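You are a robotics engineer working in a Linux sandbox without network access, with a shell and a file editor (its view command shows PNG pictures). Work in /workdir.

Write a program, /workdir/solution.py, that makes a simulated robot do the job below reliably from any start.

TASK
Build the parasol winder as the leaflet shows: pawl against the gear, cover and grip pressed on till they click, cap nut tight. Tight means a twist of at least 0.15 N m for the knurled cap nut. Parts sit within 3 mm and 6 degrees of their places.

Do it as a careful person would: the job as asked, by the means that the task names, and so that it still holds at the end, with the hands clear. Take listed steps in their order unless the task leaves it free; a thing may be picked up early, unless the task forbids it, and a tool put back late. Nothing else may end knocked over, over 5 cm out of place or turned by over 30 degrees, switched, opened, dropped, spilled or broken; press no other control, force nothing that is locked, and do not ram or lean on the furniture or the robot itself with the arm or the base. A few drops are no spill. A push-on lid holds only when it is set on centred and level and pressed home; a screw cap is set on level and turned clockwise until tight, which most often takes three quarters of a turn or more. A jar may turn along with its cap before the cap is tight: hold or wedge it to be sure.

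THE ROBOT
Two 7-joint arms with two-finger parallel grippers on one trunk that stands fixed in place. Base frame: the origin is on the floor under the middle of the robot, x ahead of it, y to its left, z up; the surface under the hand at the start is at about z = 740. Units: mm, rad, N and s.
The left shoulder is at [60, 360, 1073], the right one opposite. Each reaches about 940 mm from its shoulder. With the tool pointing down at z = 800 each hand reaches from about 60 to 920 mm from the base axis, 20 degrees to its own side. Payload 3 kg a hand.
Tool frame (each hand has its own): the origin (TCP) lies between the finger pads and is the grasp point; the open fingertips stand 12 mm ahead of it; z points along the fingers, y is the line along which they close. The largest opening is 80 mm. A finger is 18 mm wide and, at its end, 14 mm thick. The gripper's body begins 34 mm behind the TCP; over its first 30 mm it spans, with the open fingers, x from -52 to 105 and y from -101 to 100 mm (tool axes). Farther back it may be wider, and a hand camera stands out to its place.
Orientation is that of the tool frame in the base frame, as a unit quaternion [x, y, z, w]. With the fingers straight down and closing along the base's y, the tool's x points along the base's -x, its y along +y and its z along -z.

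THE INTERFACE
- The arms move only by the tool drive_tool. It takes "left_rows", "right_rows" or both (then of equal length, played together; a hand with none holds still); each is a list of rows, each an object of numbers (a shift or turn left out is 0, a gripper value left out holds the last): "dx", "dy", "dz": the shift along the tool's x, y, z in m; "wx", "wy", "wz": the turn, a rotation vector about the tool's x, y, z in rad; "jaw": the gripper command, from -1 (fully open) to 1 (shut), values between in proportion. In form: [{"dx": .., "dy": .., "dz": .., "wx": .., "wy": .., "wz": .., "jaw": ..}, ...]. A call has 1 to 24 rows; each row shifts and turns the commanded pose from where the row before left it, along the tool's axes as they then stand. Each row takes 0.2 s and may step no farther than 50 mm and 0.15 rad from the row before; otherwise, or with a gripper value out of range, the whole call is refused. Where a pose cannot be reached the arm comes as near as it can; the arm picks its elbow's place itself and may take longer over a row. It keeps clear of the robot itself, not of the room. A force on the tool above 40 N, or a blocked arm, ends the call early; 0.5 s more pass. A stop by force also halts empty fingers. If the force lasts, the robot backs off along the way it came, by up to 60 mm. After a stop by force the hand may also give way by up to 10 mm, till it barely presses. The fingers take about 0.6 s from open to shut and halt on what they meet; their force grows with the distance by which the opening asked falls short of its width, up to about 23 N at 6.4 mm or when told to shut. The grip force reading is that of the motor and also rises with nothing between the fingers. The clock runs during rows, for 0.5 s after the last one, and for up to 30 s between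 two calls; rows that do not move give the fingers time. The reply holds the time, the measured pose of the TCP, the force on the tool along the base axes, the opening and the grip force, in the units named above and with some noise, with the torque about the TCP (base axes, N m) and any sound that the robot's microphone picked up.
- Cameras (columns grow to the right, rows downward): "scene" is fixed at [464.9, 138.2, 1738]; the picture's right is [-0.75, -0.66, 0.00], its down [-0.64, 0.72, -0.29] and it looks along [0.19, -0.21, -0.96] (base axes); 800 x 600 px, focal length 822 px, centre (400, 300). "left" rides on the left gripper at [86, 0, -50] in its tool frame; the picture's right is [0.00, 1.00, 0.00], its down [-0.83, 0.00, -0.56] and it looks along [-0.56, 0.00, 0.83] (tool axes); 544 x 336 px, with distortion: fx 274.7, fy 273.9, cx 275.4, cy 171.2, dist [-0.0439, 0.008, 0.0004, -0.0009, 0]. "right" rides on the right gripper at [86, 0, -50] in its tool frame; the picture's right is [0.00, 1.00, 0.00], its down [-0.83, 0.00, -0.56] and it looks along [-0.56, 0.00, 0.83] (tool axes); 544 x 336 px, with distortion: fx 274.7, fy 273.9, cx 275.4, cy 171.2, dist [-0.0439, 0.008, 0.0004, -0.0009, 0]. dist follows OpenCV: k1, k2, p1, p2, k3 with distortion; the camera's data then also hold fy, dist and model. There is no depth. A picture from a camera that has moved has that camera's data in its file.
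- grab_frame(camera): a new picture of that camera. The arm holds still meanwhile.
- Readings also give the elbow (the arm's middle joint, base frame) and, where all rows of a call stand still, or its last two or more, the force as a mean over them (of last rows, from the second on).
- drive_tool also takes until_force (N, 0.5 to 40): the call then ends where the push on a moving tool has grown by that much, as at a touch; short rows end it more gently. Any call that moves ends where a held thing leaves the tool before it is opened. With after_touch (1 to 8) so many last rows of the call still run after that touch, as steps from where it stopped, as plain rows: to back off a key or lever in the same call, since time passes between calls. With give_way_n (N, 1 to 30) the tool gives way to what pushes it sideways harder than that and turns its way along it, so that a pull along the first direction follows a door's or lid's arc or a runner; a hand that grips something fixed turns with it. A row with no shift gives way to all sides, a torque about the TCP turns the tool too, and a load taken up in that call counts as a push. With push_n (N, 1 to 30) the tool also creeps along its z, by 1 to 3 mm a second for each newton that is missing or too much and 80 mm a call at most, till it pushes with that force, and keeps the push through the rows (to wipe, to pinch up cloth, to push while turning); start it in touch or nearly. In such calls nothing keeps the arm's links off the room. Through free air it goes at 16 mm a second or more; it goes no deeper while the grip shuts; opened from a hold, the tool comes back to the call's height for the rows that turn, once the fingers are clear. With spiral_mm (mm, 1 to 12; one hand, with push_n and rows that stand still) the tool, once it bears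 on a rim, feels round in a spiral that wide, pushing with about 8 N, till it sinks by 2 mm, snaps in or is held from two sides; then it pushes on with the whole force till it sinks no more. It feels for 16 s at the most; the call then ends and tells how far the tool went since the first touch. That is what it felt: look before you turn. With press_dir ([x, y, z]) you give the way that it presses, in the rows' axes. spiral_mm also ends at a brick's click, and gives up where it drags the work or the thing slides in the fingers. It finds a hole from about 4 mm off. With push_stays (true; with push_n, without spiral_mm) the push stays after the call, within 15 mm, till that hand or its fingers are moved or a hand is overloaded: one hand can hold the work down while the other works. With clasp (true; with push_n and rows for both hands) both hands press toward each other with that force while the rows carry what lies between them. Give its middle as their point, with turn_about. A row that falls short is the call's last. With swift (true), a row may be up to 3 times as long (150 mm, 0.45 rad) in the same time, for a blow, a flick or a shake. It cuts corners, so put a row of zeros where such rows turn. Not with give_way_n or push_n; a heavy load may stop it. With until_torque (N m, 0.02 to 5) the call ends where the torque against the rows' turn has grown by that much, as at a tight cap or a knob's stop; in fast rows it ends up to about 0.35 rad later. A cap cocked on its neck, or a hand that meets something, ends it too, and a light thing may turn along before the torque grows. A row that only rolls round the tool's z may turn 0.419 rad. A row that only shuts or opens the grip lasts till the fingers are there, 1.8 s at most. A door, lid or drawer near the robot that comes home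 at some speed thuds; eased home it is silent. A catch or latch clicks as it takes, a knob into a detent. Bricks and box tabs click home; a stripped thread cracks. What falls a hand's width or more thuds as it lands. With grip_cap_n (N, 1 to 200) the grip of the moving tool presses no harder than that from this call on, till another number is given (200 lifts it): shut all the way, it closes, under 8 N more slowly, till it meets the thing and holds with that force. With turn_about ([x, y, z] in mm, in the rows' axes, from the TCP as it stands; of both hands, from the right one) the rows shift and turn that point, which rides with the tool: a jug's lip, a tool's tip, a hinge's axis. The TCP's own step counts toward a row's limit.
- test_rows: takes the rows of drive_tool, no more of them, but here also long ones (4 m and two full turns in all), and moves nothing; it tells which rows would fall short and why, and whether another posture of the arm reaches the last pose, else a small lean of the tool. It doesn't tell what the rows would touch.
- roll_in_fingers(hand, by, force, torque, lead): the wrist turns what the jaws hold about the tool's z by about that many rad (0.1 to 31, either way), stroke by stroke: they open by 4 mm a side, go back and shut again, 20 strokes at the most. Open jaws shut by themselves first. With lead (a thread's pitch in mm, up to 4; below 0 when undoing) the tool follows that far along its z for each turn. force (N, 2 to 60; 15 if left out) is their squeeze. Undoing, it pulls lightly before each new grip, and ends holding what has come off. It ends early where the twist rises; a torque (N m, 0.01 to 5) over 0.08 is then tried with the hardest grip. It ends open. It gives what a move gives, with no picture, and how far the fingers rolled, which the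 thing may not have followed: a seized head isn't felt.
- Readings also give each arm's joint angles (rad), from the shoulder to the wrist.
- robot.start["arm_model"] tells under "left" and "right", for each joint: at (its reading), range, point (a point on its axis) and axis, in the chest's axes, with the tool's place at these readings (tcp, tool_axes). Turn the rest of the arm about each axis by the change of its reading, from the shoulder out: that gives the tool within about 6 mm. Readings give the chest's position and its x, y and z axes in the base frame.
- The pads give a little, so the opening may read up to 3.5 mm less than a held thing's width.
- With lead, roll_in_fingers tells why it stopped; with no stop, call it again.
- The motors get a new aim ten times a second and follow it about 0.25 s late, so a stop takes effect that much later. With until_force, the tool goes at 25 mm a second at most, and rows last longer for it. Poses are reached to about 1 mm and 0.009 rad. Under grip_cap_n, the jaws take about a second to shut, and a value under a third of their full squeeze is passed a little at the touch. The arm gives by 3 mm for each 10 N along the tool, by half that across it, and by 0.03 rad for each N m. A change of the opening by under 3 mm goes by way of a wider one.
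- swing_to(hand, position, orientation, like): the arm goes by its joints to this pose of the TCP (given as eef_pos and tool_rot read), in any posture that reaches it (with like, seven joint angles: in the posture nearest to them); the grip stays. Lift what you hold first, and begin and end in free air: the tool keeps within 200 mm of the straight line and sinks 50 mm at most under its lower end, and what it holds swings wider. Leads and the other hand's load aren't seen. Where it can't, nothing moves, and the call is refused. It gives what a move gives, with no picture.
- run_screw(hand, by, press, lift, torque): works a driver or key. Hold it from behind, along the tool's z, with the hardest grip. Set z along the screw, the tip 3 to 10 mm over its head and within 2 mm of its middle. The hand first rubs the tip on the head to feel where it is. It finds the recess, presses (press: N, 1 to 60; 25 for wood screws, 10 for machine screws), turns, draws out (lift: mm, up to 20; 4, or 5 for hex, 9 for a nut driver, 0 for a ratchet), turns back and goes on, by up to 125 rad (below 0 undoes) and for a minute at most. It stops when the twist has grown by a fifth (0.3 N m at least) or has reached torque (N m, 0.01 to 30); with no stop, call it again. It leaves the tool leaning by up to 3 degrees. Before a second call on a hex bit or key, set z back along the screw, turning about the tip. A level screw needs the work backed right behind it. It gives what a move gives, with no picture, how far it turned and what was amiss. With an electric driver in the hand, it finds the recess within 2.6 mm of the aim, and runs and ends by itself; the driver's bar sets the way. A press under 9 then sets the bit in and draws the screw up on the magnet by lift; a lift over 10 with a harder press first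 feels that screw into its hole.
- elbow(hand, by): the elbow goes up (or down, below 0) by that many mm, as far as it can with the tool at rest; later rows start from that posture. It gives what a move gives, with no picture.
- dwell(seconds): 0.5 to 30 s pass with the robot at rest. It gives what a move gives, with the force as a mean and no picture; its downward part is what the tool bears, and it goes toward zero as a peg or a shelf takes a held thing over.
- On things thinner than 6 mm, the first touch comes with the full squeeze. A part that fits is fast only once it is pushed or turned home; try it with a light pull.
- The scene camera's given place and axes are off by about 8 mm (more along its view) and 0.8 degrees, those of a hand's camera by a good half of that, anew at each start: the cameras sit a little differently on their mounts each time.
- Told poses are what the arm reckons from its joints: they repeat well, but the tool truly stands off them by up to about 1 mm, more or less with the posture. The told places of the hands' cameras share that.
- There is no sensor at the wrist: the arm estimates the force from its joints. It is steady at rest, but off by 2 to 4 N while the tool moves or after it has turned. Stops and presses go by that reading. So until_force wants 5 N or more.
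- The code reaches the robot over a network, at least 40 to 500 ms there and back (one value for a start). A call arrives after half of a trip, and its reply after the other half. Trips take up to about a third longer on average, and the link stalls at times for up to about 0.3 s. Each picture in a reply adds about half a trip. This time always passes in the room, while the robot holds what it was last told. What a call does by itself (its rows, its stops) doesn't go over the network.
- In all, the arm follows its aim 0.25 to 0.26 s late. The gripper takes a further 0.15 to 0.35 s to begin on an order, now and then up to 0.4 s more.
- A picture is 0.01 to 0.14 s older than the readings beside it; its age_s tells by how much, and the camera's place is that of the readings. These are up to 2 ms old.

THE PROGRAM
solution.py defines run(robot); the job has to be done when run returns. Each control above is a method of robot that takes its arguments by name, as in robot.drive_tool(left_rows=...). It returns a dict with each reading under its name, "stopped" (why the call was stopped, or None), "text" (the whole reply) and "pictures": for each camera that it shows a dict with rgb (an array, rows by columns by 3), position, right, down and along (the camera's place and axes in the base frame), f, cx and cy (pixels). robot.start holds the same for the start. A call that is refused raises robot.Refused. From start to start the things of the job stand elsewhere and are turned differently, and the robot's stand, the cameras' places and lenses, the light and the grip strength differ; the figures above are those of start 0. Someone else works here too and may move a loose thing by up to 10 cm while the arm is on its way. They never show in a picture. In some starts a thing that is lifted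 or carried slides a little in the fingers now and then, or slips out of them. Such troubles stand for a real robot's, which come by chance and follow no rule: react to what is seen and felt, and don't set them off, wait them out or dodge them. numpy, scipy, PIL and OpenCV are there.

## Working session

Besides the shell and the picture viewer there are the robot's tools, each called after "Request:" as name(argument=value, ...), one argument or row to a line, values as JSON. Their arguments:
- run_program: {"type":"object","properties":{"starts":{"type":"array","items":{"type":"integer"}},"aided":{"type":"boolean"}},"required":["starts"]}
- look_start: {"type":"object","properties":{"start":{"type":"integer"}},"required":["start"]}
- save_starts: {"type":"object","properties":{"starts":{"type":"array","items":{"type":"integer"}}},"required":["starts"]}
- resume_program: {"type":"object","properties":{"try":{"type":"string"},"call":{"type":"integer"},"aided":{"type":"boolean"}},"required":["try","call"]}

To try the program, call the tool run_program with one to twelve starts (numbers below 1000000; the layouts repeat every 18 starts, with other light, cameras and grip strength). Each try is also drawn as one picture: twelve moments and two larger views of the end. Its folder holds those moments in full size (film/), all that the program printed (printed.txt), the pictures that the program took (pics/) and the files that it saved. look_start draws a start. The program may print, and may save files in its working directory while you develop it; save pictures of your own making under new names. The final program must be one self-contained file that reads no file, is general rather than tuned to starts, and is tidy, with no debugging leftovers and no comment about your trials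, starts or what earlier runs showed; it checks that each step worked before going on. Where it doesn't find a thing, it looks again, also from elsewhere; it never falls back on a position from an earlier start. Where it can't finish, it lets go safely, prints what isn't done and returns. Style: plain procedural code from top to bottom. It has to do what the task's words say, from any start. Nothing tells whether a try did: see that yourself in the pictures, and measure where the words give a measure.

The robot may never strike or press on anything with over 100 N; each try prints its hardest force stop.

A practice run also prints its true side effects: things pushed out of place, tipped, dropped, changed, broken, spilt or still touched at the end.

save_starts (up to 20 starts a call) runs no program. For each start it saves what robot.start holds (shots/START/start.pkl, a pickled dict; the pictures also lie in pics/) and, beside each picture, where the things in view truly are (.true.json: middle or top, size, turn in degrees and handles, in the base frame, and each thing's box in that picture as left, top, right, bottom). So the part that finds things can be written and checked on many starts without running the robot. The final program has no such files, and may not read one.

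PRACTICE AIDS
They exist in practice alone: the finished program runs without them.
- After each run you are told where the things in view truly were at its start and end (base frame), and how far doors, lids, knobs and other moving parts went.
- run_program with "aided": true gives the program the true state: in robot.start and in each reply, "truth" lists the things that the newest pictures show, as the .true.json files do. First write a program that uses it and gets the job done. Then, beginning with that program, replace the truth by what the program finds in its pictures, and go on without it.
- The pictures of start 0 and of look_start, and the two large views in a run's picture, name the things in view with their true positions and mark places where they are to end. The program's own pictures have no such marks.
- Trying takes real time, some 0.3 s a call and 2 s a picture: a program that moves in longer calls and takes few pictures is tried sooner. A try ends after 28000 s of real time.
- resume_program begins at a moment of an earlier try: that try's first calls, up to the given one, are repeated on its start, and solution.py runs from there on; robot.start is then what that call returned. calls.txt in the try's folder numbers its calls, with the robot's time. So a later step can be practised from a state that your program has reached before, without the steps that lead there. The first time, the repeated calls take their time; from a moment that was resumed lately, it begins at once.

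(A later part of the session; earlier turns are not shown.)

```bash
cd /workdir/dev; cat p5_find.py p6_plan.py
```

```text
# ---------------------------------------------------------------- finding things

def hues(rgb):
    """Log colour as warmth, greenness and brightness."""
    return np.log(rgb + 8) @ np.array([[1, 0, -1], [-0.5, 1, -0.5], [1 / 3, 1 / 3, 1 / 3]], np.float32).T


def table_grid(step):
    x, y = np.meshgrid(np.arange(290.0, 1000, step), np.arange(-520.0, 520, step), indexing="ij")
    return np.dstack([x, y, np.full(x.shape, TABLE_HEIGHT + BOARD_THICKNESS)])


def table_hue(views):
    """The hue that one camera gives the grey table, which fills most of the survey pictures."""
    return np.median([hues(view["rgb"][:200:4, ::4]) for view in views], axis=(0, 1, 2))


def find_board(views):
    """The housing's rough pose, from the green mat around it; None if no such mat shows."""
    cells = table_grid(3)
    green, seen = np.zeros(cells.shape[:2]), np.zeros(cells.shape[:2])
    for view in views:
        pixels = project(view, cells)
        hue = hues(sample(cv2.blur(view["rgb"], (3, 3)), pixels)) - world["grey"][view["hand"]]
        free = sample(view["free"], pixels, cv2.INTER_NEAREST) * (pixels[..., 1] < 225)
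        green += free * (hue[..., 1] > 0.09) * (abs(hue[..., 0]) < 0.35)
        seen += free
    labels, count = ndimage.label(ndimage.binary_opening(green > 0.4 * seen + 0.1, iterations=2))
    if count == 0:
        return None
    mat = cells[labels == np.bincount(labels.ravel())[1:].argmax() + 1]
    middle, size, angle = cv2.minAreaRect(mat[:, :2].astype(np.float32))
    if abs(max(size) - 595) > 40 or abs(min(size) - 245) > 30:
        return None
    board = shift(*middle, mat[0, 2]) @ turn(z=np.radians(angle + 90 * (size[0] < size[1])))
    poses = [board @ turn(z=yaw) @ shift(y=-35) for yaw in (0, np.pi)]
    return min(poses, key=lambda pose: (green / (seen + 0.1))[
        (abs(carry(inv(pose), cells)[..., :2]) < (100, 55)).all(-1)].mean())


def calibrate(views, housing):
    """One camera's mount and the housing's pose from views all round it, and how well they match."""
    shape, pole = SHAPES["housing"], SHAPES["pole"]
    seen = []
    for view in views:
        offsets = np.vstack([grid(22, 22, 1) + depth * UP for depth in range(-15, 16, 3)]) @ view["pose"][:3, :3].T
        poses = [housing @ turn(z=yaw) for yaw in np.linspace(-0.03, 0.03, 5)]
        scores = np.array([sweep([view], shape, pose, offsets, [(pole, pose)], 2) for pose in poses])
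        pose = shift(*offsets[scores.max(0).argmax()]) @ poses[scores.max(1).argmax()]
        pose = refine([view], shape, pose, (5, 5, 5, 0.02, 0.02, 0.03), (6, 6, 6, 5, 5, 4, 4, 3), [(pole, pose)])
        seen.append(inv(view["pose"]) @ pose)
    mount, play = np.eye(4), np.zeros((len(views), 6))
    spread = np.r_[(20, 20, 20, 0.05, 0.05, 0.05, 20, 20, 20, 0.05), np.tile((0.2,) * 3 + (0.0007,) * 3, len(views))]
    for reach in (0, 0, 0, 5, 5, 4, 4, 3, 3, 2, 2):
        normal, push = np.diag(spread ** -2), -np.r_[np.zeros(10), play.ravel()] * spread ** -2
        for i, view in enumerate(views):
            camera = mounted(view, mount @ shift(*play[i, :3]) @ turn(*play[i, 3:]))["pose"]
            pose = housing if reach else camera @ seen[i]
            points, gain, offset, weight = match_edges(view, shape, pose, reach or 2, [(pole, pose)])
            offset = offset + ((points - carry(housing @ inv(pose), points)) * gain).sum(1)
            rows = np.zeros((len(points), len(spread)))
            rows[:, :6] = -np.c_[gain @ camera[:3, :3], np.cross(points - camera[:3, 3], gain) @ camera[:3, :3]]
            rows[:, 6:10] = np.c_[gain, np.cross(points - housing[:3, 3], gain)[:, 2]]
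            rows[:, 10 + 6 * i:16 + 6 * i] = rows[:, :6]
            normal += rows.T @ (rows * weight[:, None])
            push += rows.T @ (weight * offset)
        step = np.linalg.solve(normal, push)
        mount = mount @ shift(*step[:3]) @ turn(*step[3:6])
        housing = shift(*step[6:9]) @ housing @ turn(z=step[9])
        play += step[10:].reshape(-1, 6)
    return mount, housing, min(agreement([mounted(view, mount)], shape, housing, [(pole, housing)]) for view in views)


def find_leaflet(views):
    """The pose of the leaflet that leans behind the board, or None."""
    shape, housing = SHAPES["leaflet"], world["poses"]["housing"]
    offsets = grid(24, 14, 2) @ housing[:3, :3].T
    views = sorted(views, key=lambda view: -view["pose"][:3, 3] @ housing[:3, 1])[:6]
    best, found = 0.3, None
    for x, y, _ in grid(4, 2, 1) * [50, 28, 0]:
        for yaw in np.radians((-4, -2, 0, 2, 4)):
            pose = housing @ shift(x, 215 + y, -BOARD_THICKNESS) @ turn(z=yaw) @ turn(x=LEAFLET_SLOPE)
            scores = sweep(views, shape, pose, offsets)
            if scores.max() > best:
                best, found = scores.max(), shift(*offsets[scores.argmax()]) @ pose
    return None if found is None else refine(views, shape, found, (5, 5, 0.1, 0.001, 0.001, 0.03))


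def without_board_edges(view):
    """Mutes the long edges of the board, which would lend support to wrong poses of a part beside them."""
    across = np.zeros(view["rgb"].shape[:2] + (2,), np.float32)
    for name in ("board", "mat"):
        _, pixels, normals, _ = seen_edges(view, SHAPES[name], world["poses"]["board"])
        for pixel, normal in zip(pixels, normals):
            ends = np.rint(pixel + np.outer((-5, 5), normal[::-1] * (1, -1))).astype(int).tolist()
            cv2.line(across, *ends, normal.tolist(), 5)
    nx, ny, slope = across[..., :1], across[..., 1:], view["slope"]
    along = norm(slope[..., :3] * ny - slope[..., 3:] * nx, axis=2)
    slope[norm(slope[..., :3] * nx + slope[..., 3:] * ny, axis=2) > 4 * along] *= 0.05
    view.pop("maps", None)
    return view


def beyond_board(points):
    """How far points lie outside the board's two pairs of edges; below 0 within."""
    return abs(carry(inv(world["poses"]["board"]), points)[..., :2] - (0, 35)) - (300, 125)


def ground(points):
    return world["poses"]["board"][2, 3] - BOARD_THICKNESS * (beyond_board(points).max(-1) > 0)


def set_down(name, axes, place, height):
    """A part's pose with these axes, its middle over the place and its lowest point at the height."""
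    x, y, _ = place - carry(axes, SHAPES[name]["middle"])
    return shift(x, y, height - carry(axes, SHAPES[name]["corners"])[:, 2].min()) @ axes


def rest_poses(name, place, reach):
    """The ways in which a part can rest near a place: upright, toppled, or leaning on the board's edge."""
    board, corners = world["poses"]["board"], SHAPES[name]["corners"]
    extent = np.ptp(corners[:, 0])
    upright = [turn(z=yaw) for yaw in np.arange(0, 2 * np.pi / (FOLDS[name] or 360), 7 / extent)]
    toppled = [turn(z=yaw) @ turn(x=tilt) for tilt in TOPPLED[name] for yaw in
               np.arange(0, 2 * np.pi / (1 if tilt < 3 else FOLDS[name] or 360), 9 / SHAPES[name]["span"])]
    beyond, poses = beyond_board(place), []
    if beyond.max() < reach:
        poses += [set_down(name, axes, place, board[2, 3]) for axes in upright + toppled]
    if beyond.max() > -reach:
        for axis in np.flatnonzero(abs(beyond) < reach + extent / 2):
            outward = board[:3, axis] * np.sign(carry(inv(board), place)[axis])
            toppled += [turn(*(lean * np.cross(UP, outward))) @ axes for axes in upright
                        for lean in np.arcsin(BOARD_THICKNESS / extent * np.array([1.05, 1.4, 1.8]))]
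        poses += [set_down(name, axes, place, board[2, 3] - BOARD_THICKNESS) for axes in upright + toppled]
    return poses


def things_but(name, place, reach=160):
    """Shape and pose of the known things that may hide a place."""
    return [(SHAPES[other], pose) for other, pose in world["poses"].items()
            if other not in (name, "board", "leaflet")
            and norm(carry(pose, SHAPES[other]["corners"]) - place, axis=1).min() < reach]


def search(views, name, place, reach, shadow=0, guesses=()):
    """The pose near a place in which a part matches the views best, and how well."""
    shape, offsets, others = SHAPES[name], grid(reach, reach, 1.0), things_but(name, place, 60)
    if 0 < beyond_board(place).max() < 30:
        others.append((SHAPES["board"], shift(z=-0.5) @ world["poses"]["board"]))
    tried = []
    for pose in rest_poses(name, place, reach) + list(guesses):
        scores = sweep(views, shape, pose, offsets)
        tried.append((scores.max(), shift(*offsets[scores.argmax()]) @ pose))
    tried.sort(key=lambda entry: -entry[0])
    fits = []
    for _, pose in tried[:5] + [entry for entry in tried[5:] if tilt_of(entry[1]) < 0.01][:3]:
        slack = 0.003 if tilt_of(pose) < 0.01 else 0.1
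        pose = refine(views, shape, pose, (3, 3, 1, slack, slack, 0.2), (5, 4, 4, 3, 3, 2), others)
        fits.append((agreement(views, shape, pose, others) - 0.3 * slack, pose))
    score, pose = max(fits, key=lambda entry: entry[0])
    return score * colour_fit(name, colour_of(views, name, pose) - shadow) ** 0.3, pose


def colour_fit(name, hue):
    leeway = np.array([0.09, 0.06, 0.3]) + 0.25 * np.abs(COLOURS[name]) * (1, 1, 0)
    return np.exp(-0.5 * (((hue - COLOURS[name]) / leeway) ** 2).sum(-1))


def colour_of(views, name, pose):
    covered = [hues(view["rgb"][silhouette(view, bodies_of(name, pose)) * view["free"] > 0])
               - world["grey"][view["hand"]] for view in views]
    return np.median(np.vstack(covered + [np.full(3, 9)]), axis=0)


def likely_places(views, name, count):
    """Places where the views show the part's colour and, but for the plain cover, edges that run all ways."""
    cells = table_grid(3)
    cells[..., 2] = ground(cells) + min(SHAPES[name]["middle"][2] * 1.3, 25)
    known = [body for other, pose in world["poses"].items() if other not in (name, "board")
             for body in bodies_of(other, pose)]
    merit, seen = np.zeros(cells.shape[:2]), np.full(cells.shape[:2], 0.5)
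    for view in views:
        unknown = view["free"] * (1 - silhouette(view, known, 3))
        fit = cv2.blur(unknown * colour_fit(name, hues(view["rgb"]) - world["grey"][view["hand"]]), (13, 13))
        if name != "cover":
            edges = np.array([cv2.blur(edge * unknown, (17, 17)) for edge in edge_maps(view)], np.float32) / 255
            fit *= (edges[:4] * edges[4:]).mean(0)
        pixels = project(view, cells)
        merit += sample(fit * unknown, pixels)
        seen += sample(unknown, pixels, cv2.INTER_NEAREST)
    merit = ndimage.gaussian_filter(merit / seen, np.ptp(SHAPES[name]["corners"][:, 0]) / 9)
    merit *= (beyond_board(cells) < (170, 220)).all(-1)
    peaks = (merit == ndimage.maximum_filter(merit, 7)) & (merit > 0.1 * merit.max())
    return cells[peaks][np.argsort(-merit[peaks])[:count]]


def best_views(views, name, place):
    """The nearest views that show a place."""
    def shows(view):
        blocked = any(hidden(shape, carry(inv(pose), [place]), carry(inv(pose), view["pose"][:3, 3]))[0]
                      for shape, pose in things_but(name, place, 80))
        return not blocked and sample(view["free"], project(view, place + grid(8, 8, 8)), cv2.INTER_NEAREST).all()
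    return sorted(filter(shows, views), key=lambda view: norm(view["pose"][:3, 3] - place))[:4]


def detect(views, name):
    """A part's pose anywhere in the views, or None."""
    best, found = 0.25, None
    for place in likely_places(views, name, 6):
        near = best_views(views, name, place)
        if len(near) > 1 and best < (0.55 if name in ("spindle", "grip", "spacer") else 0.38):
            score, pose = search(near, name, place, 8 + SHAPES[name]["span"] // 7)
            if score > best:
                best, found = score, pose
    return found


def turned_as_its_bore(views, spool):
    """The round spool's pose, turned so that the corners of its bore lie where the views are darkest."""
    points = carry(spool, np.c_[ring(6.2, 120), np.full(120, 18)])
    tone = sum(np.log(sample(view["rgb"], project(view, points))[:, 2] + 10) for view in views)
    return spool @ turn(z=np.angle(-tone @ np.exp(1j * np.pi * np.arange(120) / 10)) / 6)


def pose_in_hand(view, name, held):
    """Where a held part is in the tool frame; it may have slid or turned between the pads."""
    shape, axes, pads = SHAPES[name], view["tool"][:3, :3], (0, 0, 6)
    slides = grid(7, 7, 0.5)[:, [0, 2, 1]]
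    best = 0
    for pitch in np.linspace(-0.2, 0.2, 9):
        for yaw in np.linspace(-0.48, 0.48, 25) if name in ("pawl", "crank") else (-0.04, 0, 0.04):
            pose = view["tool"] @ about(pads, turn(y=pitch)) @ held @ turn(z=yaw)
            scores = sweep([view], shape, pose, slides @ axes.T, every=1)
            scores *= 1 - 0.03 * norm(slides, axis=1) - abs(pitch)
            if scores.max() >= best:
                best, found = scores.max(), shift(*(axes @ slides[scores.argmax()])) @ pose
    found = refine([view], shape, found, (0.4, 0.5, 0.3, 0.005, 0.01, 0.04), (6, 5, 4, 4, 3, 2), axes=axes)
    return inv(view["tool"]) @ found


def pose_on_winder(views, name, seat):
    """A part's pose at or above its seat, and how well it matches the views."""
    shape, others = SHAPES[name], things_but(name, seat[:3, 3])
    heights = np.arange(-3.0, SEATS[name][1] + 4)[:, None] * UP
    poses = [seat @ turn(z=yaw) for yaw in (np.linspace(-0.3, 0.3, 13) if name in ("pawl", "crank", "nut") else [0])]
    scores = np.array([sweep(views, shape, pose, heights, others, 1) for pose in poses])
    pose = shift(*heights[scores.max(0).argmax()]) @ poses[scores.max(1).argmax()]
    pose = refine(views, shape, pose, (1, 1, 1, 0.02, 0.02, 0.1), (6, 6, 5, 4, 3, 2), others)
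    return agreement(views, shape, pose, others), pose


# ---------------------------------------------------------------- planning

# The ways to hold each part: its width there, the place along its x, the heights between which
# the pads touch it, and the hand's possible turns in degrees.
ANY_TURN = range(0, 360, 15)
HOLDS = {"bush": [(24, 0, 12, 18.6, ANY_TURN)],
         "spindle": [(11, 0, 48, 72, range(0, 360, 60))],
         "spool": [(38, 0, 8, 18, ANY_TURN), (38, 0, 12, 18, ANY_TURN)],
         "gear": [(40, 0, 1.5, 8, range(15, 360, 30)), (40, 0, 3.5, 8, range(15, 360, 30))],
         "pawl": [(14, -1, 2, 9, (0, 180)), (14, -1, 4, 9, (0, 180))],
         "spacer": [(23, 0, 4, 14, ANY_TURN), (23, 0, 8, 14, ANY_TURN), (23, 0, 0, 6, ANY_TURN)],
         "cover": [(58, 14, 34, 43, (0, 180))],
         "crank": [(24, 0, 4, 16, (-20, 0, 20, 160, 180, 200)), (24, 0, 11.2, 16, ANY_TURN),
                   (8, 60.3, 14, 27, ANY_TURN)],
         "nut": [(26, 0, 2, 10, range(0, 360, 18)), (26, 0, 5, 10, range(0, 360, 18))],
         "grip": [(22, 0, 14, 38, ANY_TURN), (22, 0, 26, 38, ANY_TURN)]}
# Each part's place on the housing, and how far above it the part first meets the others and is let go.
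SEATS = {"bush": (shift(-18, 0, 44.6), 12, 4), "spindle": (shift(-18, 0, 47.4), 16, 0),
         "spool": (shift(-18, 0, 67), 64, 14), "gear": (shift(-18, 0, 85), 46, 3),
         "pawl": (shift(20, 11, 85.3) @ turn(z=np.radians(229)), 9.5, 0), "spacer": (shift(-18, 0, 93), 38, 1),
         "cover": (shift(-18, 0, 56), 75, 0), "crank": (shift(-18, 0, 107), 24, 0),
         "nut": (shift(-18, 0, 123), 8, 0), "grip": (shift(42, 0, 117), 18, 0)}
HAND_BODY = np.array([[(-24, -101, -110), (24, 101, -34)], [(-52, -55, -220), (55, 55, -42)],
                      [(55, -20, -100), (106, 20, -30)]], float)
TRAVEL_HEIGHT = TABLE_HEIGHT + 205
PARKED = {hand: hand_pose((390, side * 370, TABLE_HEIGHT + 260)) for hand, side in HANDS.items()}


def obstacles(*but):
    """Points on all known things."""
    clouds = [carry(pose, SHAPES[name]["edges"][:, :3]) for name, pose in world["poses"].items() if name not in but]
    if "leaflet" in world["poses"]:
        clouds.append(carry(world["poses"]["leaflet"], grid(216, 152, 8) + (0, 154, 3)))
    return np.vstack(clouds)


def clearance(pose, width, cloud):
    """The gap between the hand and the points of a cloud, up to 15; below 0 at the ground or near the walls."""
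    boxes = np.vstack([finger_boxes(width), HAND_BODY])
    corners = carry(pose, box_corners(boxes))
    x, y, _ = carry(inv(world["poses"]["board"]), corners).T
    if (corners[..., 2] - ground(corners)).min() < 0.3 or abs(x).max() > 555 or y.max() > 365:
        return -1.0
    points = carry(inv(pose), cloud[cloud[:, 2] > corners[..., 2].min() - 0.3])
    points = points[norm(points[:, :2], axis=1) < 125, None]
    return norm(np.maximum(np.maximum(boxes[:, 0] - points, points - boxes[:, 1]), 0), axis=2).min(initial=15)


def travel_pose(pose):
    return at_height(pose, max(pose[2, 3], TRAVEL_HEIGHT))


def in_reach(hand, *poses):
    """Whether the arm reaches the poses, keeping clear of the other one where that is parked."""
    return all(HANDS[hand] * pose[1, 3] > -260 and norm(pose[:2, 3] - PARKED[OTHER[hand]][:2, 3]) > 235
               and posture(hand, pose)[1] > 0.1 for pose in poses)


def grasps(name, pitches):
    """Poses of the tool in a part's frame, each with the part's width there and a cost."""
    rise = world["poses"][name][2, :2]
    for width, x, low, high, turns in HOLDS[name]:
        for spin in np.radians(turns) + (np.arctan2(rise[1], rise[0]) if turns is ANY_TURN else 0):
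            for pitch in pitches:
                grasp = hand_pose((x, 0, (low + high) / 2), spin, pitch) @ shift(z=(high - low) / 2 - 12)
                yield grasp, width, 2 * abs(pitch) + 4 / (high - low)


def alike(name, pose):
    """The poses that look the same as this one."""
    count = FOLDS[name] or 24
    return [pose @ turn(z=2 * np.pi * k / count) for k in range(count)]


def strain(hand, pose):
    """How far a pose is from the hand's easiest: on its own side, fingers down, wrist in mid range."""
    twist = wrist_yaw(hand, pose) - bearing(hand, pose) + HANDS[hand] * np.pi / 4
    return 0.03 * twist ** 2 + tilt_of(pose @ DOWN) + max(0, -HANDS[hand] * pose[1, 3]) / 300


def plan(name, hands, pitches, goals_for):
    """The easiest way to move a part, or None; goals_for gives the poses to which a grasp may bring it."""
    cloud, picks = obstacles(name), []
    for grasp, width, cost in grasps(name, pitches):
        pose = world["poses"][name] @ grasp
        gap = clearance(pose, width + 6, cloud) if pose[2, 2] < -0.4 else 0
        if gap > 1.5:
            picks += [(cost + strain(hand, pose) + 5 / gap, hand, grasp, width, gap) for hand in hands]
    least, best = np.inf, None
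    for cost, hand, grasp, width, room in sorted(picks, key=lambda pick: pick[0]):
        pose = world["poses"][name] @ grasp
        if cost + 0.5 > least:
            break
        if not in_reach(hand, pose, travel_pose(pose)):
            continue
        ends = [(clearance(goal @ grasp, width + 6, cloud), goal) for goal in goals_for(grasp)]
        ends = [(cost + strain(hand, goal @ grasp) + 5 * tilt_of(goal) + 5 / gap, goal) for gap, goal in ends if gap > 1]
        for total, goal in sorted(ends, key=lambda end: end[0]):
            if total < least and in_reach(hand, goal @ grasp, travel_pose(goal @ grasp)):
                least, best = total, {"hand": hand, "grasp": grasp, "goal": goal, "width": width,
                                      "opening": width + 6 + min(room - 1.5, 8)}
    return best


def plan_fitting(name, hands, pitches=(0, -0.17, 0.17, -0.35, 0.35)):
    """A move to the part's place, with the hand close enough to the bore to push the part home."""
    seat, _, drop = SEATS[name]
    goals = alike(name, world["poses"]["housing"] @ shift(z=drop) @ seat)
    move = plan(name, hands, pitches, lambda grasp: goals if grasp[0, 3] < 25 else [])
    return move and dict(move, fitting=True)


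def free_spot(name):
    """A flat place within easy reach of both hands that has room round it."""
    radius = SHAPES[name]["span"] / 2
    spots = carry(world["poses"]["board"], grid(270, 170, 15) - (0, 50, 0))
    spots = spots[abs(beyond_board(spots).max(1)) > radius + 20]
    room = spatial.KDTree(obstacles(name, "board")[:, :2]).query(spots[:, :2])[0]
    return spots[(np.minimum(room, radius + 90) - norm(spots[:, :2] - (520, 0), axis=1) / 8).argmax()]


def plan_setting_down(name, hands):
    """A move to a free spot, where the part is let go upright, or so nearly that it drops flat, or else lying."""
    spot, size, now = free_spot(name), np.ptp(SHAPES[name]["corners"], axis=0), tilt_of(world["poses"][name])
    most = min(0.5 * np.arctan2(size[1], size[2]), now / 3)
    tilts = np.unique(np.outer((-1, 1), (0, most / 2, most, min(now, 1.7) * (now > 1))).round(1))
    move = plan(name, hands, np.radians(range(-170, 181, 10)), lambda grasp: [
        set_down(name, turn(z=yaw) @ turn(*(tilt * grasp[:3, 1])), spot, ground(spot) + 1)
        for yaw in np.radians(ANY_TURN[::2]) for tilt in tilts if name != "spindle" or abs(tilt) > 1])
    return move and dict(move, fitting=False)


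def plan_move(name, hands=HANDS):
    """A move to the part's place if there is one, else to a free spot; a toppled spindle is fitted aslant."""
    return (plan_fitting(name, hands)
            or name == "spindle" and plan_fitting(name, hands, np.radians(range(-70, 71, 10)))
            or plan_setting_down(name, hands))


def in_the_way(name):
    """The nearest loose part that keeps the hands from this one, or None."""
    poses, middle = world["poses"], carry(world["poses"][name], SHAPES[name]["middle"])
    gaps = {other: norm(carry(pose, SHAPES[other]["edges"][:, :3]) - middle, axis=1).min()
            for other, pose in poses.items() if other in ORDER and other not in world["fitted"] + [name, "spindle"]}
    near = [other for other in sorted(gaps, key=gaps.get) if gaps[other] < 120]
    for other in near:
        pose = poses.pop(other)
        move = plan_move(name)
        poses[other] = pose
        if move:
            return other
    return near[0] if near else None


def aimed(place, distance, yaw, pitch):
    """The tool pose at which its camera looks at a place."""
    return hand_pose(place, yaw, pitch) @ shift(*-carry(CAMERA, distance * UP))


def outlooks(hand, place, yaw, others=(), spread=0.6):
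    """Two poses, one on each side of a yaw, from which a hand's camera sees a place past the others."""
    cloud, poses = obstacles(), []
    for side in (-1, 1):
        tries = [(abs(aside - spread) + 2 * abs(pitch) + distance / 40, aimed(place, distance, yaw + side * aside, pitch))
                 for aside in np.arange(-2.4, 3, 0.3) for pitch in (0, 0.35, -0.3) for distance in (135, 165, 200)]
        for _, pose in sorted(tries, key=lambda entry: entry[0]):
            eye = carry(pose, CAMERA[:3, 3])
            if (all(norm(eye - carry(other, CAMERA[:3, 3])) > 70 for other in poses)
                    and clearance(shift(z=-12) @ pose, 80, cloud) >= 15
                    and not any(hidden(shape, carry(inv(at), place + grid(8, 8, 8)), carry(inv(at), eye)).any()
                                for shape, at in others) and in_reach(hand, pose, travel_pose(pose))):
                poses.append(pose)
                break
    return poses
```

```bash
cd /workdir/dev; cat p7_look.py; echo ------; cat old/p7_work.py; echo ------; cat dbg.py mk.py show
```

```text
# ---------------------------------------------------------------- looking round

def look(hand, holding=False):
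    rest()
    picture = command("grab_frame", camera=hand)["pictures"][hand]
    return dict(make_view(picture, reading(hand, "gripper_width") + 8 * holding, world["mount"][hand]), hand=hand)


def travel(hand, pose):
    """Goes up, across and down to a pose; a held part is carried slowly."""
    above, over = travel_pose(world["aim"][hand]), travel_pose(pose)
    if world["held"]:
        arrived = go(hand, above, over, pose, step=30)
        check_hold()
    else:
        arrived = ((above[2, 3] < world["aim"][hand][2, 3] + 16 or go(hand, above, step=30)) and swing(hand, over)
                   and (over[2, 3] < pose[2, 3] + 0.1 or go(hand, pose, step=30)))
    require(arrived, f"the {hand} hand did not get where it should")


def rise(hand):
    if tool(hand)[2, 3] < TRAVEL_HEIGHT - 5:
        go(hand, shift(z=25) @ world["aim"][hand], step=6)
        go(hand, travel_pose(world["aim"][hand]), step=25)


def park(hand):
    if norm(tool(hand)[:3, 3] - PARKED[hand][:3, 3]) > 20:
        travel(hand, PARKED[hand])


def take_turn(hand):
    """Parks the other hand, and puts the winder where this hand's camera and joints reckon it to be."""
    park(OTHER[hand])
    if hand in world["housing"]:
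        change = world["housing"][hand] @ inv(world["poses"]["housing"])
        for name in FIXED + tuple(world["fitted"]):
            world["poses"][name] = change @ world["poses"][name]


def views_from(hand, poses):
    take_turn(hand)
    if reading(hand, "gripper_width") < 75:
        rise(hand)
        open_to(hand, 80)
    views = []
    for pose in poses:
        if in_reach(hand, pose):
            travel(hand, pose)
            views.append(look(hand))
    return views


def survey():
    """Views of the whole table, by each hand of its own side, and from another direction each time."""
    yaw = (0, 0.9, -0.6, 1.8)[world["surveys"] % 4]
    world["surveys"] += 1
    spots = [(400, 290), (520, 290), (640, 290), (750, 290), (750, 90), (640, 90), (500, 90), (360, 90)]
    return [view for hand, side in HANDS.items() for view in views_from(hand, [
        hand_pose((x, side * y, TABLE_HEIGHT + 190), -side * yaw, 0.1 * (x < 700)) for x, y in spots])]


def find_winder():
    """Finds the board, the housing and the leaflet, calibrates both hand cameras, and gives the survey's views."""
    views = []
    for _ in range(3):
        views += survey()
        world["grey"] = {hand: table_hue([view for view in views if view["hand"] == hand]) for hand in HANDS}
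        housing = find_board(views)
        if housing is not None:
            break
    require(housing is not None, "the board was not found")
    for hand, side in HANDS.items():
        for aside in (0, 0.25, -0.25):
            around = views_from(hand, [
                aimed(carry(housing, 50 * UP), distance, -side * (yaw + aside), pitch) for yaw, pitch, distance in
                [(-0.6, 0, 150), (0.3, -0.25, 180), (1.3, 0, 150), (2.0, 0.45, 160), (2.9, 0, 150)]])
            world["mount"][hand], seen, quality = calibrate(around, housing)
            if quality > 0.28:
                break
        require(quality > 0.22, "the housing was not recognised")
        world["poses"].update(dict.fromkeys(FIXED, seen))
        housing = world["housing"][hand] = seen
    views = [mounted(view, world["mount"][view["hand"]]) for view in views]
    leaflet = find_leaflet(views)
    if leaflet is not None:
        world["poses"]["leaflet"] = leaflet
    return views


def find_parts(views):
    views = [without_board_edges(view) for view in views]
    for name in COLOURS:
        if name not in world["poses"]:
            pose = detect(views, name)
            if pose is not None:
                world["poses"][name] = pose


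def locate(hand, name, yaw):
    """Measures a loose part from close by, and from further round if it is unclear or does not stand upright."""
    known, views = world["poses"][name], []
    place = carry(known, SHAPES[name]["middle"])
    for spread in (0.6, 1.6):
        around = views_from(hand, outlooks(hand, place, yaw, things_but(name, place, 80), spread))
        views += [without_board_edges(view) for view in around]
        score, pose = search(views, name, place, 9, HAND_SHADOW, [known])
        if score > 0.38 and tilt_of(pose) < 0.05:
            break
    del world["poses"][name]
    require(score > 0.26, f"the {name} is not where it was seen")
    world["poses"][name] = turned_as_its_bore(views, pose) if name == "spool" else pose


def inspect(hand, name, yaw=0.0):
    """Looks for a part at or above its place, turned by about that yaw; gives how much too high it sits, or None."""
    take_turn(hand)
    seat = world["poses"]["housing"] @ SEATS[name][0] @ turn(z=yaw)
    place = carry(seat, SHAPES[name]["middle"])
    world["poses"][name] = shift(z=SEATS[name][1] / 2) @ seat
    views = views_from(hand, outlooks(hand, place + 15 * UP * (place[2] < seat[2, 3] + 10), 0))
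    score, pose = pose_on_winder(views, name, seat)
    if score < 0.33:
        del world["poses"][name]
        return None
    world["poses"][name] = pose
    if "spindle" in world["fitted"] and name not in ("nut", "grip"):
        world["poses"]["spindle"] = refine(views, SHAPES["spindle"], world["poses"]["spindle"],
                                           (0.5, 0.5, 0.2, 0.01, 0.01, 0.05), others=things_but("spindle", place))
    return pose[2, 3] - seat[2, 3]
------


# ---------------------------------------------------------------- looking round

def require(condition, trouble):
    if not condition:
        raise RuntimeError(trouble)


def look(hand, holding=False):
    rest()
    picture = command("grab_frame", camera=hand)["pictures"][hand]
    return dict(make_view(picture, reading(hand, "gripper_width") + 8 * holding, world["mount"][hand]), hand=hand)


def travel(hand, pose):
    require(go(hand, travel_pose(world["aim"][hand]), travel_pose(pose), pose, step=30),
            f"the {hand} hand did not get where it should")


def rise(hand):
    go(hand, shift(z=25) @ world["aim"][hand], step=6)
    go(hand, travel_pose(world["aim"][hand]), step=25)


def park(hand):
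    pose = hand_pose((400, HANDS[hand] * 420, TABLE_HEIGHT + 260))
    if norm(tool(hand)[:3, 3] - pose[:3, 3]) > 20:
        travel(hand, pose)


def take_turn(hand):
    """Parks the other hand, and puts the winder where this hand's camera and joints reckon it to be."""
    park("left" if hand == "right" else "right")
    if hand in world["housing"]:
        change = world["housing"][hand] @ inv(world["poses"]["housing"])
        for name in FIXED + tuple(world["fitted"]):
            world["poses"][name] = change @ world["poses"][name]


def views_from(hand, poses):
    take_turn(hand)
    if reading(hand, "gripper_width") < 75:
        go(hand, travel_pose(world["aim"][hand]))
        open_to(hand, 80)
    views = []
    for pose in poses:
        if in_reach(hand, pose):
            travel(hand, pose)
            views.append(look(hand))
    return views


def survey(yaw):
    """Views of the whole table, by each hand of its own side."""
    spots = [(400, 290), (520, 290), (640, 290), (750, 290), (750, 90), (640, 90), (500, 90), (360, 90)]
    return [view for hand, side in HANDS.items() for view in views_from(hand, [
        hand_pose((x, side * y, TABLE_HEIGHT + 190), -side * yaw, 0.1 * (x < 700)) for x, y in spots])]


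def find_winder():
    """Finds the board, the housing and the leaflet, calibrates both hand cameras, and gives the survey's views."""
    views = []
    for yaw in (0, 0.8):
        views += survey(yaw)
        world["grey"] = {hand: table_hue([view for view in views if view["hand"] == hand]) for hand in HANDS}
        housing = find_board(views)
        if housing is not None:
            break
    require(housing is not None, "the board was not found")
    for hand, side in HANDS.items():
        for swing in (0, 0.25, -0.25):
            around = views_from(hand, [
                aimed(carry(housing, 50 * UP), distance, -side * (yaw + swing), pitch) for yaw, pitch, distance in
                [(-0.6, 0, 150), (0.3, -0.25, 180), (1.3, 0, 150), (2.0, 0.45, 160), (2.9, 0, 150)]])
            world["mount"][hand], seen, quality = calibrate(around, housing)
            if quality > 0.28:
                break
        require(quality > 0.28, "the housing was not recognised")
        world["poses"].update(dict.fromkeys(FIXED, seen))
        housing = world["housing"][hand] = seen
    views = [mounted(view, world["mount"][view["hand"]]) for view in views]
    leaflet = find_leaflet(views)
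    if leaflet is not None:
        world["poses"]["leaflet"] = leaflet
    return views


def find_parts(views):
    for name in COLOURS:
        if name not in world["poses"]:
            pose = detect(views, name)
            if pose is not None:
                world["poses"][name] = pose


def find_again(name):
    for yaw in (0, 0.9, -0.6):
        if name not in world["poses"]:
            find_parts(survey(yaw))
    require(name in world["poses"], f"the {name} was not found")


def locate(hand, name, yaw):
    """Measures a loose part from close by; where it has gone, it is sought in the same views."""
    place = carry(world["poses"][name], SHAPES[name]["middle"])
    views = views_from(hand, outlooks(hand, place, yaw, things_but(name, place, 80)))
    score, pose = search(views, name, place, 9)
    if score < 0.28:
        del world["poses"][name]
        find_parts(views)
    require(score >= 0.28, f"the {name} is not where it was seen")
    world["poses"][name] = turned_as_its_bore(views, pose) if name == "spool" else pose


# ---------------------------------------------------------------- handling

def choose_move(name):
    """The part to move next so that this one gets fitted, and the function that plans that move."""
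    if plan_fitting(name):
        return name, plan_fitting
    middle = carry(world["poses"][name], SHAPES[name]["middle"])
    gaps = {other: norm(carry(pose, SHAPES[other]["middle"]) - middle) for other, pose in world["poses"].items()
            if other in ORDER and other not in world["fitted"] and other != "spindle"}
    for other in sorted(gaps, key=gaps.get):
        if gaps[other] < 160 and plan_setting_down(other):
            return other, plan_setting_down
    raise RuntimeError(f"no hand can get at the {name}")


def holds(hand, width):
    return abs(reading(hand, "gripper_width") - width + 1) < 3.5


def pick_up(name, move):
    """Grasps and lifts a part, and gives its pose in the tool frame."""
    hand, pose = move["hand"], world["poses"][name]
    take_turn(hand)
    open_to(hand, move["opening"])
    travel(hand, shift(z=45) @ pose @ move["grasp"])
    del world["poses"][name]
    view = look(hand)
    seen = refine([view], SHAPES[name], pose, (1, 1, 0.3, 0.003, 0.003, 0.03))
    require(agreement([view], SHAPES[name], seen) > 0.0, f"the {name} has moved")
    if not go(hand, pose @ move["grasp"], step=4, until_force=10):
        go(hand, shift(z=1) @ tool(hand))
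    rest()
    require(norm((inv(pose @ move["grasp"]) @ tool(hand))[:3, 3]) < 4, f"something is in the way to the {name}")
    drive(hand, [{"jaw": 1}], grip_cap_n=6)
    drive(hand, [{"jaw": 1}, STILL], grip_cap_n=200)
    held = inv(tool(hand)) @ pose
    require(holds(hand, move["width"]), f"the {name} was not grasped")
    rise(hand)
    require(holds(hand, move["width"]), f"the {name} slipped out")
    return held


def let_go(hand):
    open_to(hand, reading(hand, "gripper_width") + 7)
    rise(hand)


def put_down(name, move, held):
    hand, pose = move["hand"], move["goal"] @ inv(held)
    travel(hand, shift(z=14) @ pose)
    require(holds(hand, move["width"]), f"the {name} slipped out")
    go(hand, pose, step=2, until_force=7)
    let_go(hand)
    middle = carry(move["goal"], SHAPES[name]["middle"])
    upright = set_down(name, turn(z=yaw_of(move["goal"])), middle, ground(middle))
    world["poses"][name] = upright if tilt_of(move["goal"]) < 1 else move["goal"]


def target(name, goal):
    """A part's place, moved and turned to where the part that it goes into or onto was last seen."""
    under, point = {"spindle": ("bush", (0, 0, 18)), "grip": ("crank", (60.3, 0, 24))}.get(name, ("spindle", (0, 0, 74)))
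    if name in ("bush", "pawl"):
        return goal
    pose = world["poses"][under]
    x, y, _ = carry(pose, point) - goal[:3, 3]
    keyed = under == "spindle" and name in ("spool", "gear", "crank")
    return shift(x, y) @ goal @ turn(z=keyed * wrap(yaw_of(pose) - yaw_of(goal), np.pi / 3))


def press(hand, force, **options):
    reply = drive(hand, [STILL] * 6, push_n=force, press_dir=(-tool(hand)[2, :3]).tolist(), **options)
    world["aim"][hand] = tool(hand)
    return reply


def insert(name, move, held):
    """Lowers a held part to its place, feeling round where it catches; gives the tool's pose for that place."""
    hand, (_, entry, drop) = move["hand"], SEATS[name]
    goal = target(name, move["goal"])
    travel(hand, shift(z=entry - drop + 12) @ goal @ inv(held))
    for twist in (0, 0.1, -0.1, 0.25, -0.25, 0.45):
        require(holds(hand, move["width"]), f"the {name} slipped out")
        view = look(hand, True)
        held = pose_in_hand(view, name, held)
        home = goal @ turn(z=twist * (name in ("spool", "gear", "crank"))) @ inv(view["tool"] @ held) @ tool(hand)
        go(hand, shift(z=entry - drop + 4) @ home, step=3, spin=0.05)
        for _ in range(3):
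            go(hand, at_height(world["aim"][hand], home[2, 3] - 2 * (drop == 0)), step=2, until_force=7)
            caught = tool(hand)[2, 3] - home[2, 3]
            if caught < (10 if name == "nut" else 2):
                return home
            press(hand, 25 if name in ("cover", "grip") else 10, spiral_mm=3)
            if tool(hand)[2, 3] - home[2, 3] < 2:
                return home
            if tool(hand)[2, 3] - home[2, 3] > caught - 1.5:
                break
        go(hand, at_height(world["aim"][hand], home[2, 3] + entry - drop + 8), step=4)
    raise RuntimeError(f"the {name} does not go on")


def swing_pawl(hand):
    pin = carry(world["poses"]["housing"], SEATS["pawl"][0][:3, 3])
    go(hand, shift(z=1) @ tool(hand))
    drive(hand, [{"jaw": 1}], grip_cap_n=4)
    go(hand, about(pin, turn(z=-0.36)) @ world["aim"][hand], spin=0.03)


def tighten_nut():
    housing = world["housing"]["right"]
    take_turn("right")
    open_to("right", 45)
    brace = housing @ hand_pose((48, 2, 119), np.pi, -1.0)
    travel("right", shift(z=40) @ brace)
    require(go("right", brace, step=4, until_force=10), "the crank cannot be held")
    drive("right", [{"jaw": 1 - width / 40} for width in (35, 27, 22, 19, 16.5)])
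    look("right")
    start = world["housing"]["left"] @ hand_pose((-18, 0, 144), 0.8)
    open_to("left", 40)
    travel("left", shift(z=30) @ start)
    require(go("left", start, step=4, until_force=10), "the nut cannot be reached")
    for stroke in range(34):
        reply = command("roll_in_fingers", hand="left", by=np.pi * 0.6, lead=1.25, torque=0.25)
        world["aim"]["left"] = tool("left")
        look("right")
        if reply["stopped"]:
            break
        go("left", at_height(start, world["T"]["knurled cap nut"]["foot_top_z"][0] + 14))
    rise("left")
    park("left")
    open_to("right", 45)
    rise("right")


def check_fitted(hand, name, goal):
    """Looks at a part that was let go, and at the spindle; gives how far above its place the part sits."""
    place = carry(goal, SHAPES[name]["middle"])
    world["poses"][name] = goal
    views = views_from(hand, outlooks(hand, place + 15 * UP * (place[2] < goal[2, 3] + 10), 0))
    others = things_but(name, place)
    heights = np.arange(-3.0, SEATS[name][1] + 4)[:, None] * UP
    pose = shift(*heights[sweep(views, SHAPES[name], goal, heights, others, 1).argmax()]) @ goal
    pose = refine(views, SHAPES[name], pose, (1, 1, 1, 0.02, 0.02, 0.1), (6, 6, 5, 4, 3, 2), others)
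    del world["poses"][name]
    require(agreement(views, SHAPES[name], pose, others) > 0.2, f"the {name} is not at its place")
    world["poses"][name] = pose
    if "spindle" in world["fitted"] and name not in ("nut", "grip"):
        world["poses"]["spindle"] = refine(views, SHAPES["spindle"], world["poses"]["spindle"],
                                           (0.5, 0.5, 0.2, 0.01, 0.01, 0.05), others=things_but("spindle", place))
    return pose[2, 3] - goal[2, 3]


def attempt(name):
    """One move towards fitting a part; True once it is fitted."""
    find_again(name)
    part, planner = choose_move(name)
    move = planner(part)
    locate(move["hand"], part, wrist_yaw(move["hand"], world["poses"][part] @ move["grasp"]))
    hand, move = move["hand"], planner(part)
    if not move:
        return False
    hand = move["hand"]
    held = pick_up(part, move)
    if planner is plan_setting_down:
        put_down(part, move, held)
        return False
    insert(name, move, held)
    goal = shift(z=-SEATS[name][2]) @ move["goal"]
    if name in ("cover", "grip"):
        press(hand, 25)
    if name == "pawl":
        swing_pawl(hand)
        goal = goal @ turn(z=-0.23)
    let_go(hand)
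    if name == "nut":
        tighten_nut()
    check_fitted(hand, name, goal)
    return True


def build():
    find_parts(find_winder())
    for name in ORDER:
        for _ in range(4):
            try:
                if attempt(name):
                    break
            except RuntimeError as trouble:
                print(f"Trying again: {trouble}.")
                for hand in HANDS:
                    let_go(hand)
        else:
            raise RuntimeError(f"the {name} could not be fitted")
        world["fitted"].append(name)


def run(robot):
    world.update(robot=robot, reply=robot.start, poses={}, housing={}, fitted=[], mount=dict.fromkeys(HANDS, np.eye(4)))
    world["aim"] = {hand: tool(hand) for hand in HANDS}
    try:
        build()
    except RuntimeError as trouble:
        print(f"Not done: {trouble}.")
    for hand in HANDS:
        park(hand)
------


import pickle,time,traceback
NAMES={'bush':'small white bush','spindle':'winder spindle','spool':'cord spool','gear':'brass ratchet gear','pawl':'red pawl','spacer':'spacer sleeve','cover':'beige winder cover','crank':'crank arm','nut':'knurled cap nut','grip':'grey crank grip'}
SH=[]; JL=[]; STACK=[]; world['T']={}; world['n']=0; world['part']=None
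np.set_printoptions(precision=2,suppress=True,linewidth=300)
def L(P):
    P=inv(world['poses']['housing'])@P
    return f'{P[:3,3].round(1)} yaw {np.degrees(yaw_of(P)):.1f} lean {np.degrees(np.arcsin(P[:2,2].clip(-1,1))).round(1)}'
def D(P): return f'{P[:3,3].round(1)} {np.degrees(turn_of(P)).round(1)}'
def tr(n):
    t=world['T'].get(NAMES.get(n)); c=world['T'].get('winder housing')
    if not t or not c: return ''
    c=c['centre']
    return f"<{n} {-(t['centre'][1]-c[1]):.0f},{t['centre'][0]-c[0]:.0f} z{t['foot_top_z'][0]-751:.0f} y{(t['yaw']+90)%360:.0f} t{t.get('tilt')}>"
def say(*a): print(' '.join(' '.join(str(x) for x in a).split()),flush=True)
def hook(name,after=None,before=None):
    f=globals().get(name)
    if f is None: return
    def g(*a,**k):
        if before: before(*a,**k)
        STACK.append(name)
        try: r=f(*a,**k)
        finally: STACK.pop()
        if after: after(r,*a,**k)
        return r
    globals()[name]=g
def on_command(r,name,**k):
    world['n']+=1
    if 'left_elbow' in r: JL.append((world['n'],name,'/'.join(STACK),{h:(tool(h),reading(h,'elbow'),reading(h,'joint angles'),reading(h,'ft_force'),reading(h,'moment'),float(reading(h,'gripper_width'))) for h in HANDS},r['time_s']))
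    for t in r.get('truth') or []:
        o=world['T'].get(t['name'])
        if o and t['name']!=NAMES.get(world['part']) and norm(np.subtract(o['centre'],t['centre']))>4: say('!! MOVED',t['name'],o['centre'],t['centre'],t.get('tilt'),'call',world['n'],STACK)
        world['T'][t['name']]=t
    if name=='grab_frame':
        h=k['camera']; p=dict(r['pictures'][h]); p.update(tag='/'.join(STACK),part=world['part'],hand=h,n=world['n'],truth=r.get('truth'),w=float(reading(h,'gripper_width')),mount=world['mount'][h],poses=dict(world['poses'])); SH.append(p); return
    h='left' if 'left_rows' in k or k.get('hand')=='left' else 'right'
    x=[l[:110] for l in r['text'].split('\n') if l and not l.startswith(('stops so far','hardest press','left_','right_','chest','time_s','left joints','right joints'))]
    if x or 'push_n' in k or name=='roll_in_fingers':
        say('  #',world['n'],STACK[-2:],h[0],carry(inv(world['poses'].get('housing',np.eye(4))),tool(h)[:3,3]).round(1),'F',reading(h,'ft_force'),'w',reading(h,'gripper_width'),x, *(('Fr',reading('right','ft_force'),'M',reading('left','moment')) if name=='roll_in_fingers' else ()))
hook('command',on_command)
def on_part(n,*a): world['part']=n
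hook('attempt',before=lambda n,*a:(say('==',n,'call',world['n'],'t',world['reply']['time_s']),pickle.dump({k:v for k,v in world.items() if k not in('robot','reply')}|{'start':{k:v for k,v in world['robot'].start.items() if k in('arm_model','chest position','chest axes')}},open(f"w{world['n']}.pkl",'wb'))))
hook('calibrate',lambda r,*a:say('calib',r[1][:3,3],round(np.degrees(yaw_of(r[1])),2),round(r[2],2)))
hook('find_leaflet',lambda r,*a:say('leaflet',r is not None and L(r)))
hook('detect',lambda r,v,n:say('detect',n,r is not None and L(r@shift(*SHAPES[n]['middle'])),world.pop('sc',''),tr(n)))
hook('search',lambda r,v,n,*a:world.setdefault('sc',[]).append(float(round(r[0],2))) if 'detect' in STACK else say(' search',n,round(r[0],2),L(r[1]@shift(*SHAPES[n]['middle'])),tr(n)))
hook('agreement',lambda r,*a:world.update(ag=round(r,2)))
hook('pick_up',lambda r,n,m:say(' picked',D(m['grasp']@r),'w',reading(m['hand'],'gripper_width'),'ag',world['ag']),lambda n,m:(on_part(n),say(' pick',n,m['hand'],'z',m['grasp'][2,3].round(),'pitch',tilt_of(m['grasp']@DOWN).round(2),'yaws',*[np.degrees(wrist_yaw(m['hand'],p@m['grasp'])).round() for p in(world['poses'][n],m['goal'])],'open',round(m['opening']-m['width']))))
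hook('pose_in_hand',lambda r,v,n,h:(SH[-1].update(held=h),say(' inhand',(r@shift(*SHAPES[n]['middle'])-h@shift(*SHAPES[n]['middle']))[:3,3].round(1),np.degrees(turn_of(r@inv(h))).round(1),'ag',round(agreement([v],SHAPES[n],v['tool']@r),2),L(v['tool']@r@shift(*SHAPES[n]['middle'][:2])),tr(n))))
hook('look',lambda r,*a:say('  nut',tr('nut'),tr('crank'),tr('spindle')) if 'tighten_nut' in STACK else None)
hook('check_fitted',lambda r,h,n,*a:say(' CHECK',n,r and round(r,1),L(world['poses'][n]),'ag',world['ag'],tr(n),*((L(world['poses']['spindle']@shift(z=74)),tr('spindle')) if 'spindle' in world['fitted'] else ()),tr('gear') if n=='pawl' else ''))
for n in 'insert press put_down let_go swing_pawl tighten_nut locate survey find_winder rise travel'.split(): hook(n)
_run=run
def run(robot):
    t0=time.time()
    try: _run(robot)
    except Exception: say(traceback.format_exc())
    say('END',world['fitted'],*[tr(n) for n in ORDER],round(time.time()-t0))
    pickle.dump(SH,open('shots.pkl','wb')); pickle.dump(JL,open('joints.pkl','wb')); print('\n'*3000)
#!/usr/bin/env python3
"""mk.py [final] | [snapshot.pkl experiment.py]"""
import sys,glob,base64,zlib
s=''.join(open(f).read() for f in sorted(glob.glob('/workdir/dev/p[1-9]_*.py')))
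a=sys.argv[1:]
if a!=['final']:
    s+=open('/workdir/dev/dbg.py').read()
    if a:
        s+='\nimport base64,zlib\nSNAP=pickle.loads(zlib.decompress(base64.b64decode(%r)))\n'%base64.b64encode(zlib.compress(open(a[0],'rb').read()))
        s+=open(a[1]).read()
        s+='''
class Proxy:
    def __init__(s,r,st): s.r=r; s.start=dict(r.start,**st)
    def __getattr__(s,n): return getattr(s.r,n)
def _run(robot):
    st=SNAP.pop('start'); world.update(SNAP); world.update(robot=Proxy(robot,st),reply=robot.start)
    world['aim']={h:tool(h) for h in HANDS}
    experiment()
'''
open('/workdir/solution.py','w').write(s)
compile(s,'solution.py','exec')
#!/bin/bash
grep -v '^$' runs/$1/printed.txt | sed -E "s/stopped in row [0-9]+ \((left|right) hand\): //g; s/the force on the tool changed by as much as was asked[^']*/TOUCH/; s/it sank and bears again[^']*/SANK/; s/the (left|right) tool went since the first touch/went/; s/'//g"
```

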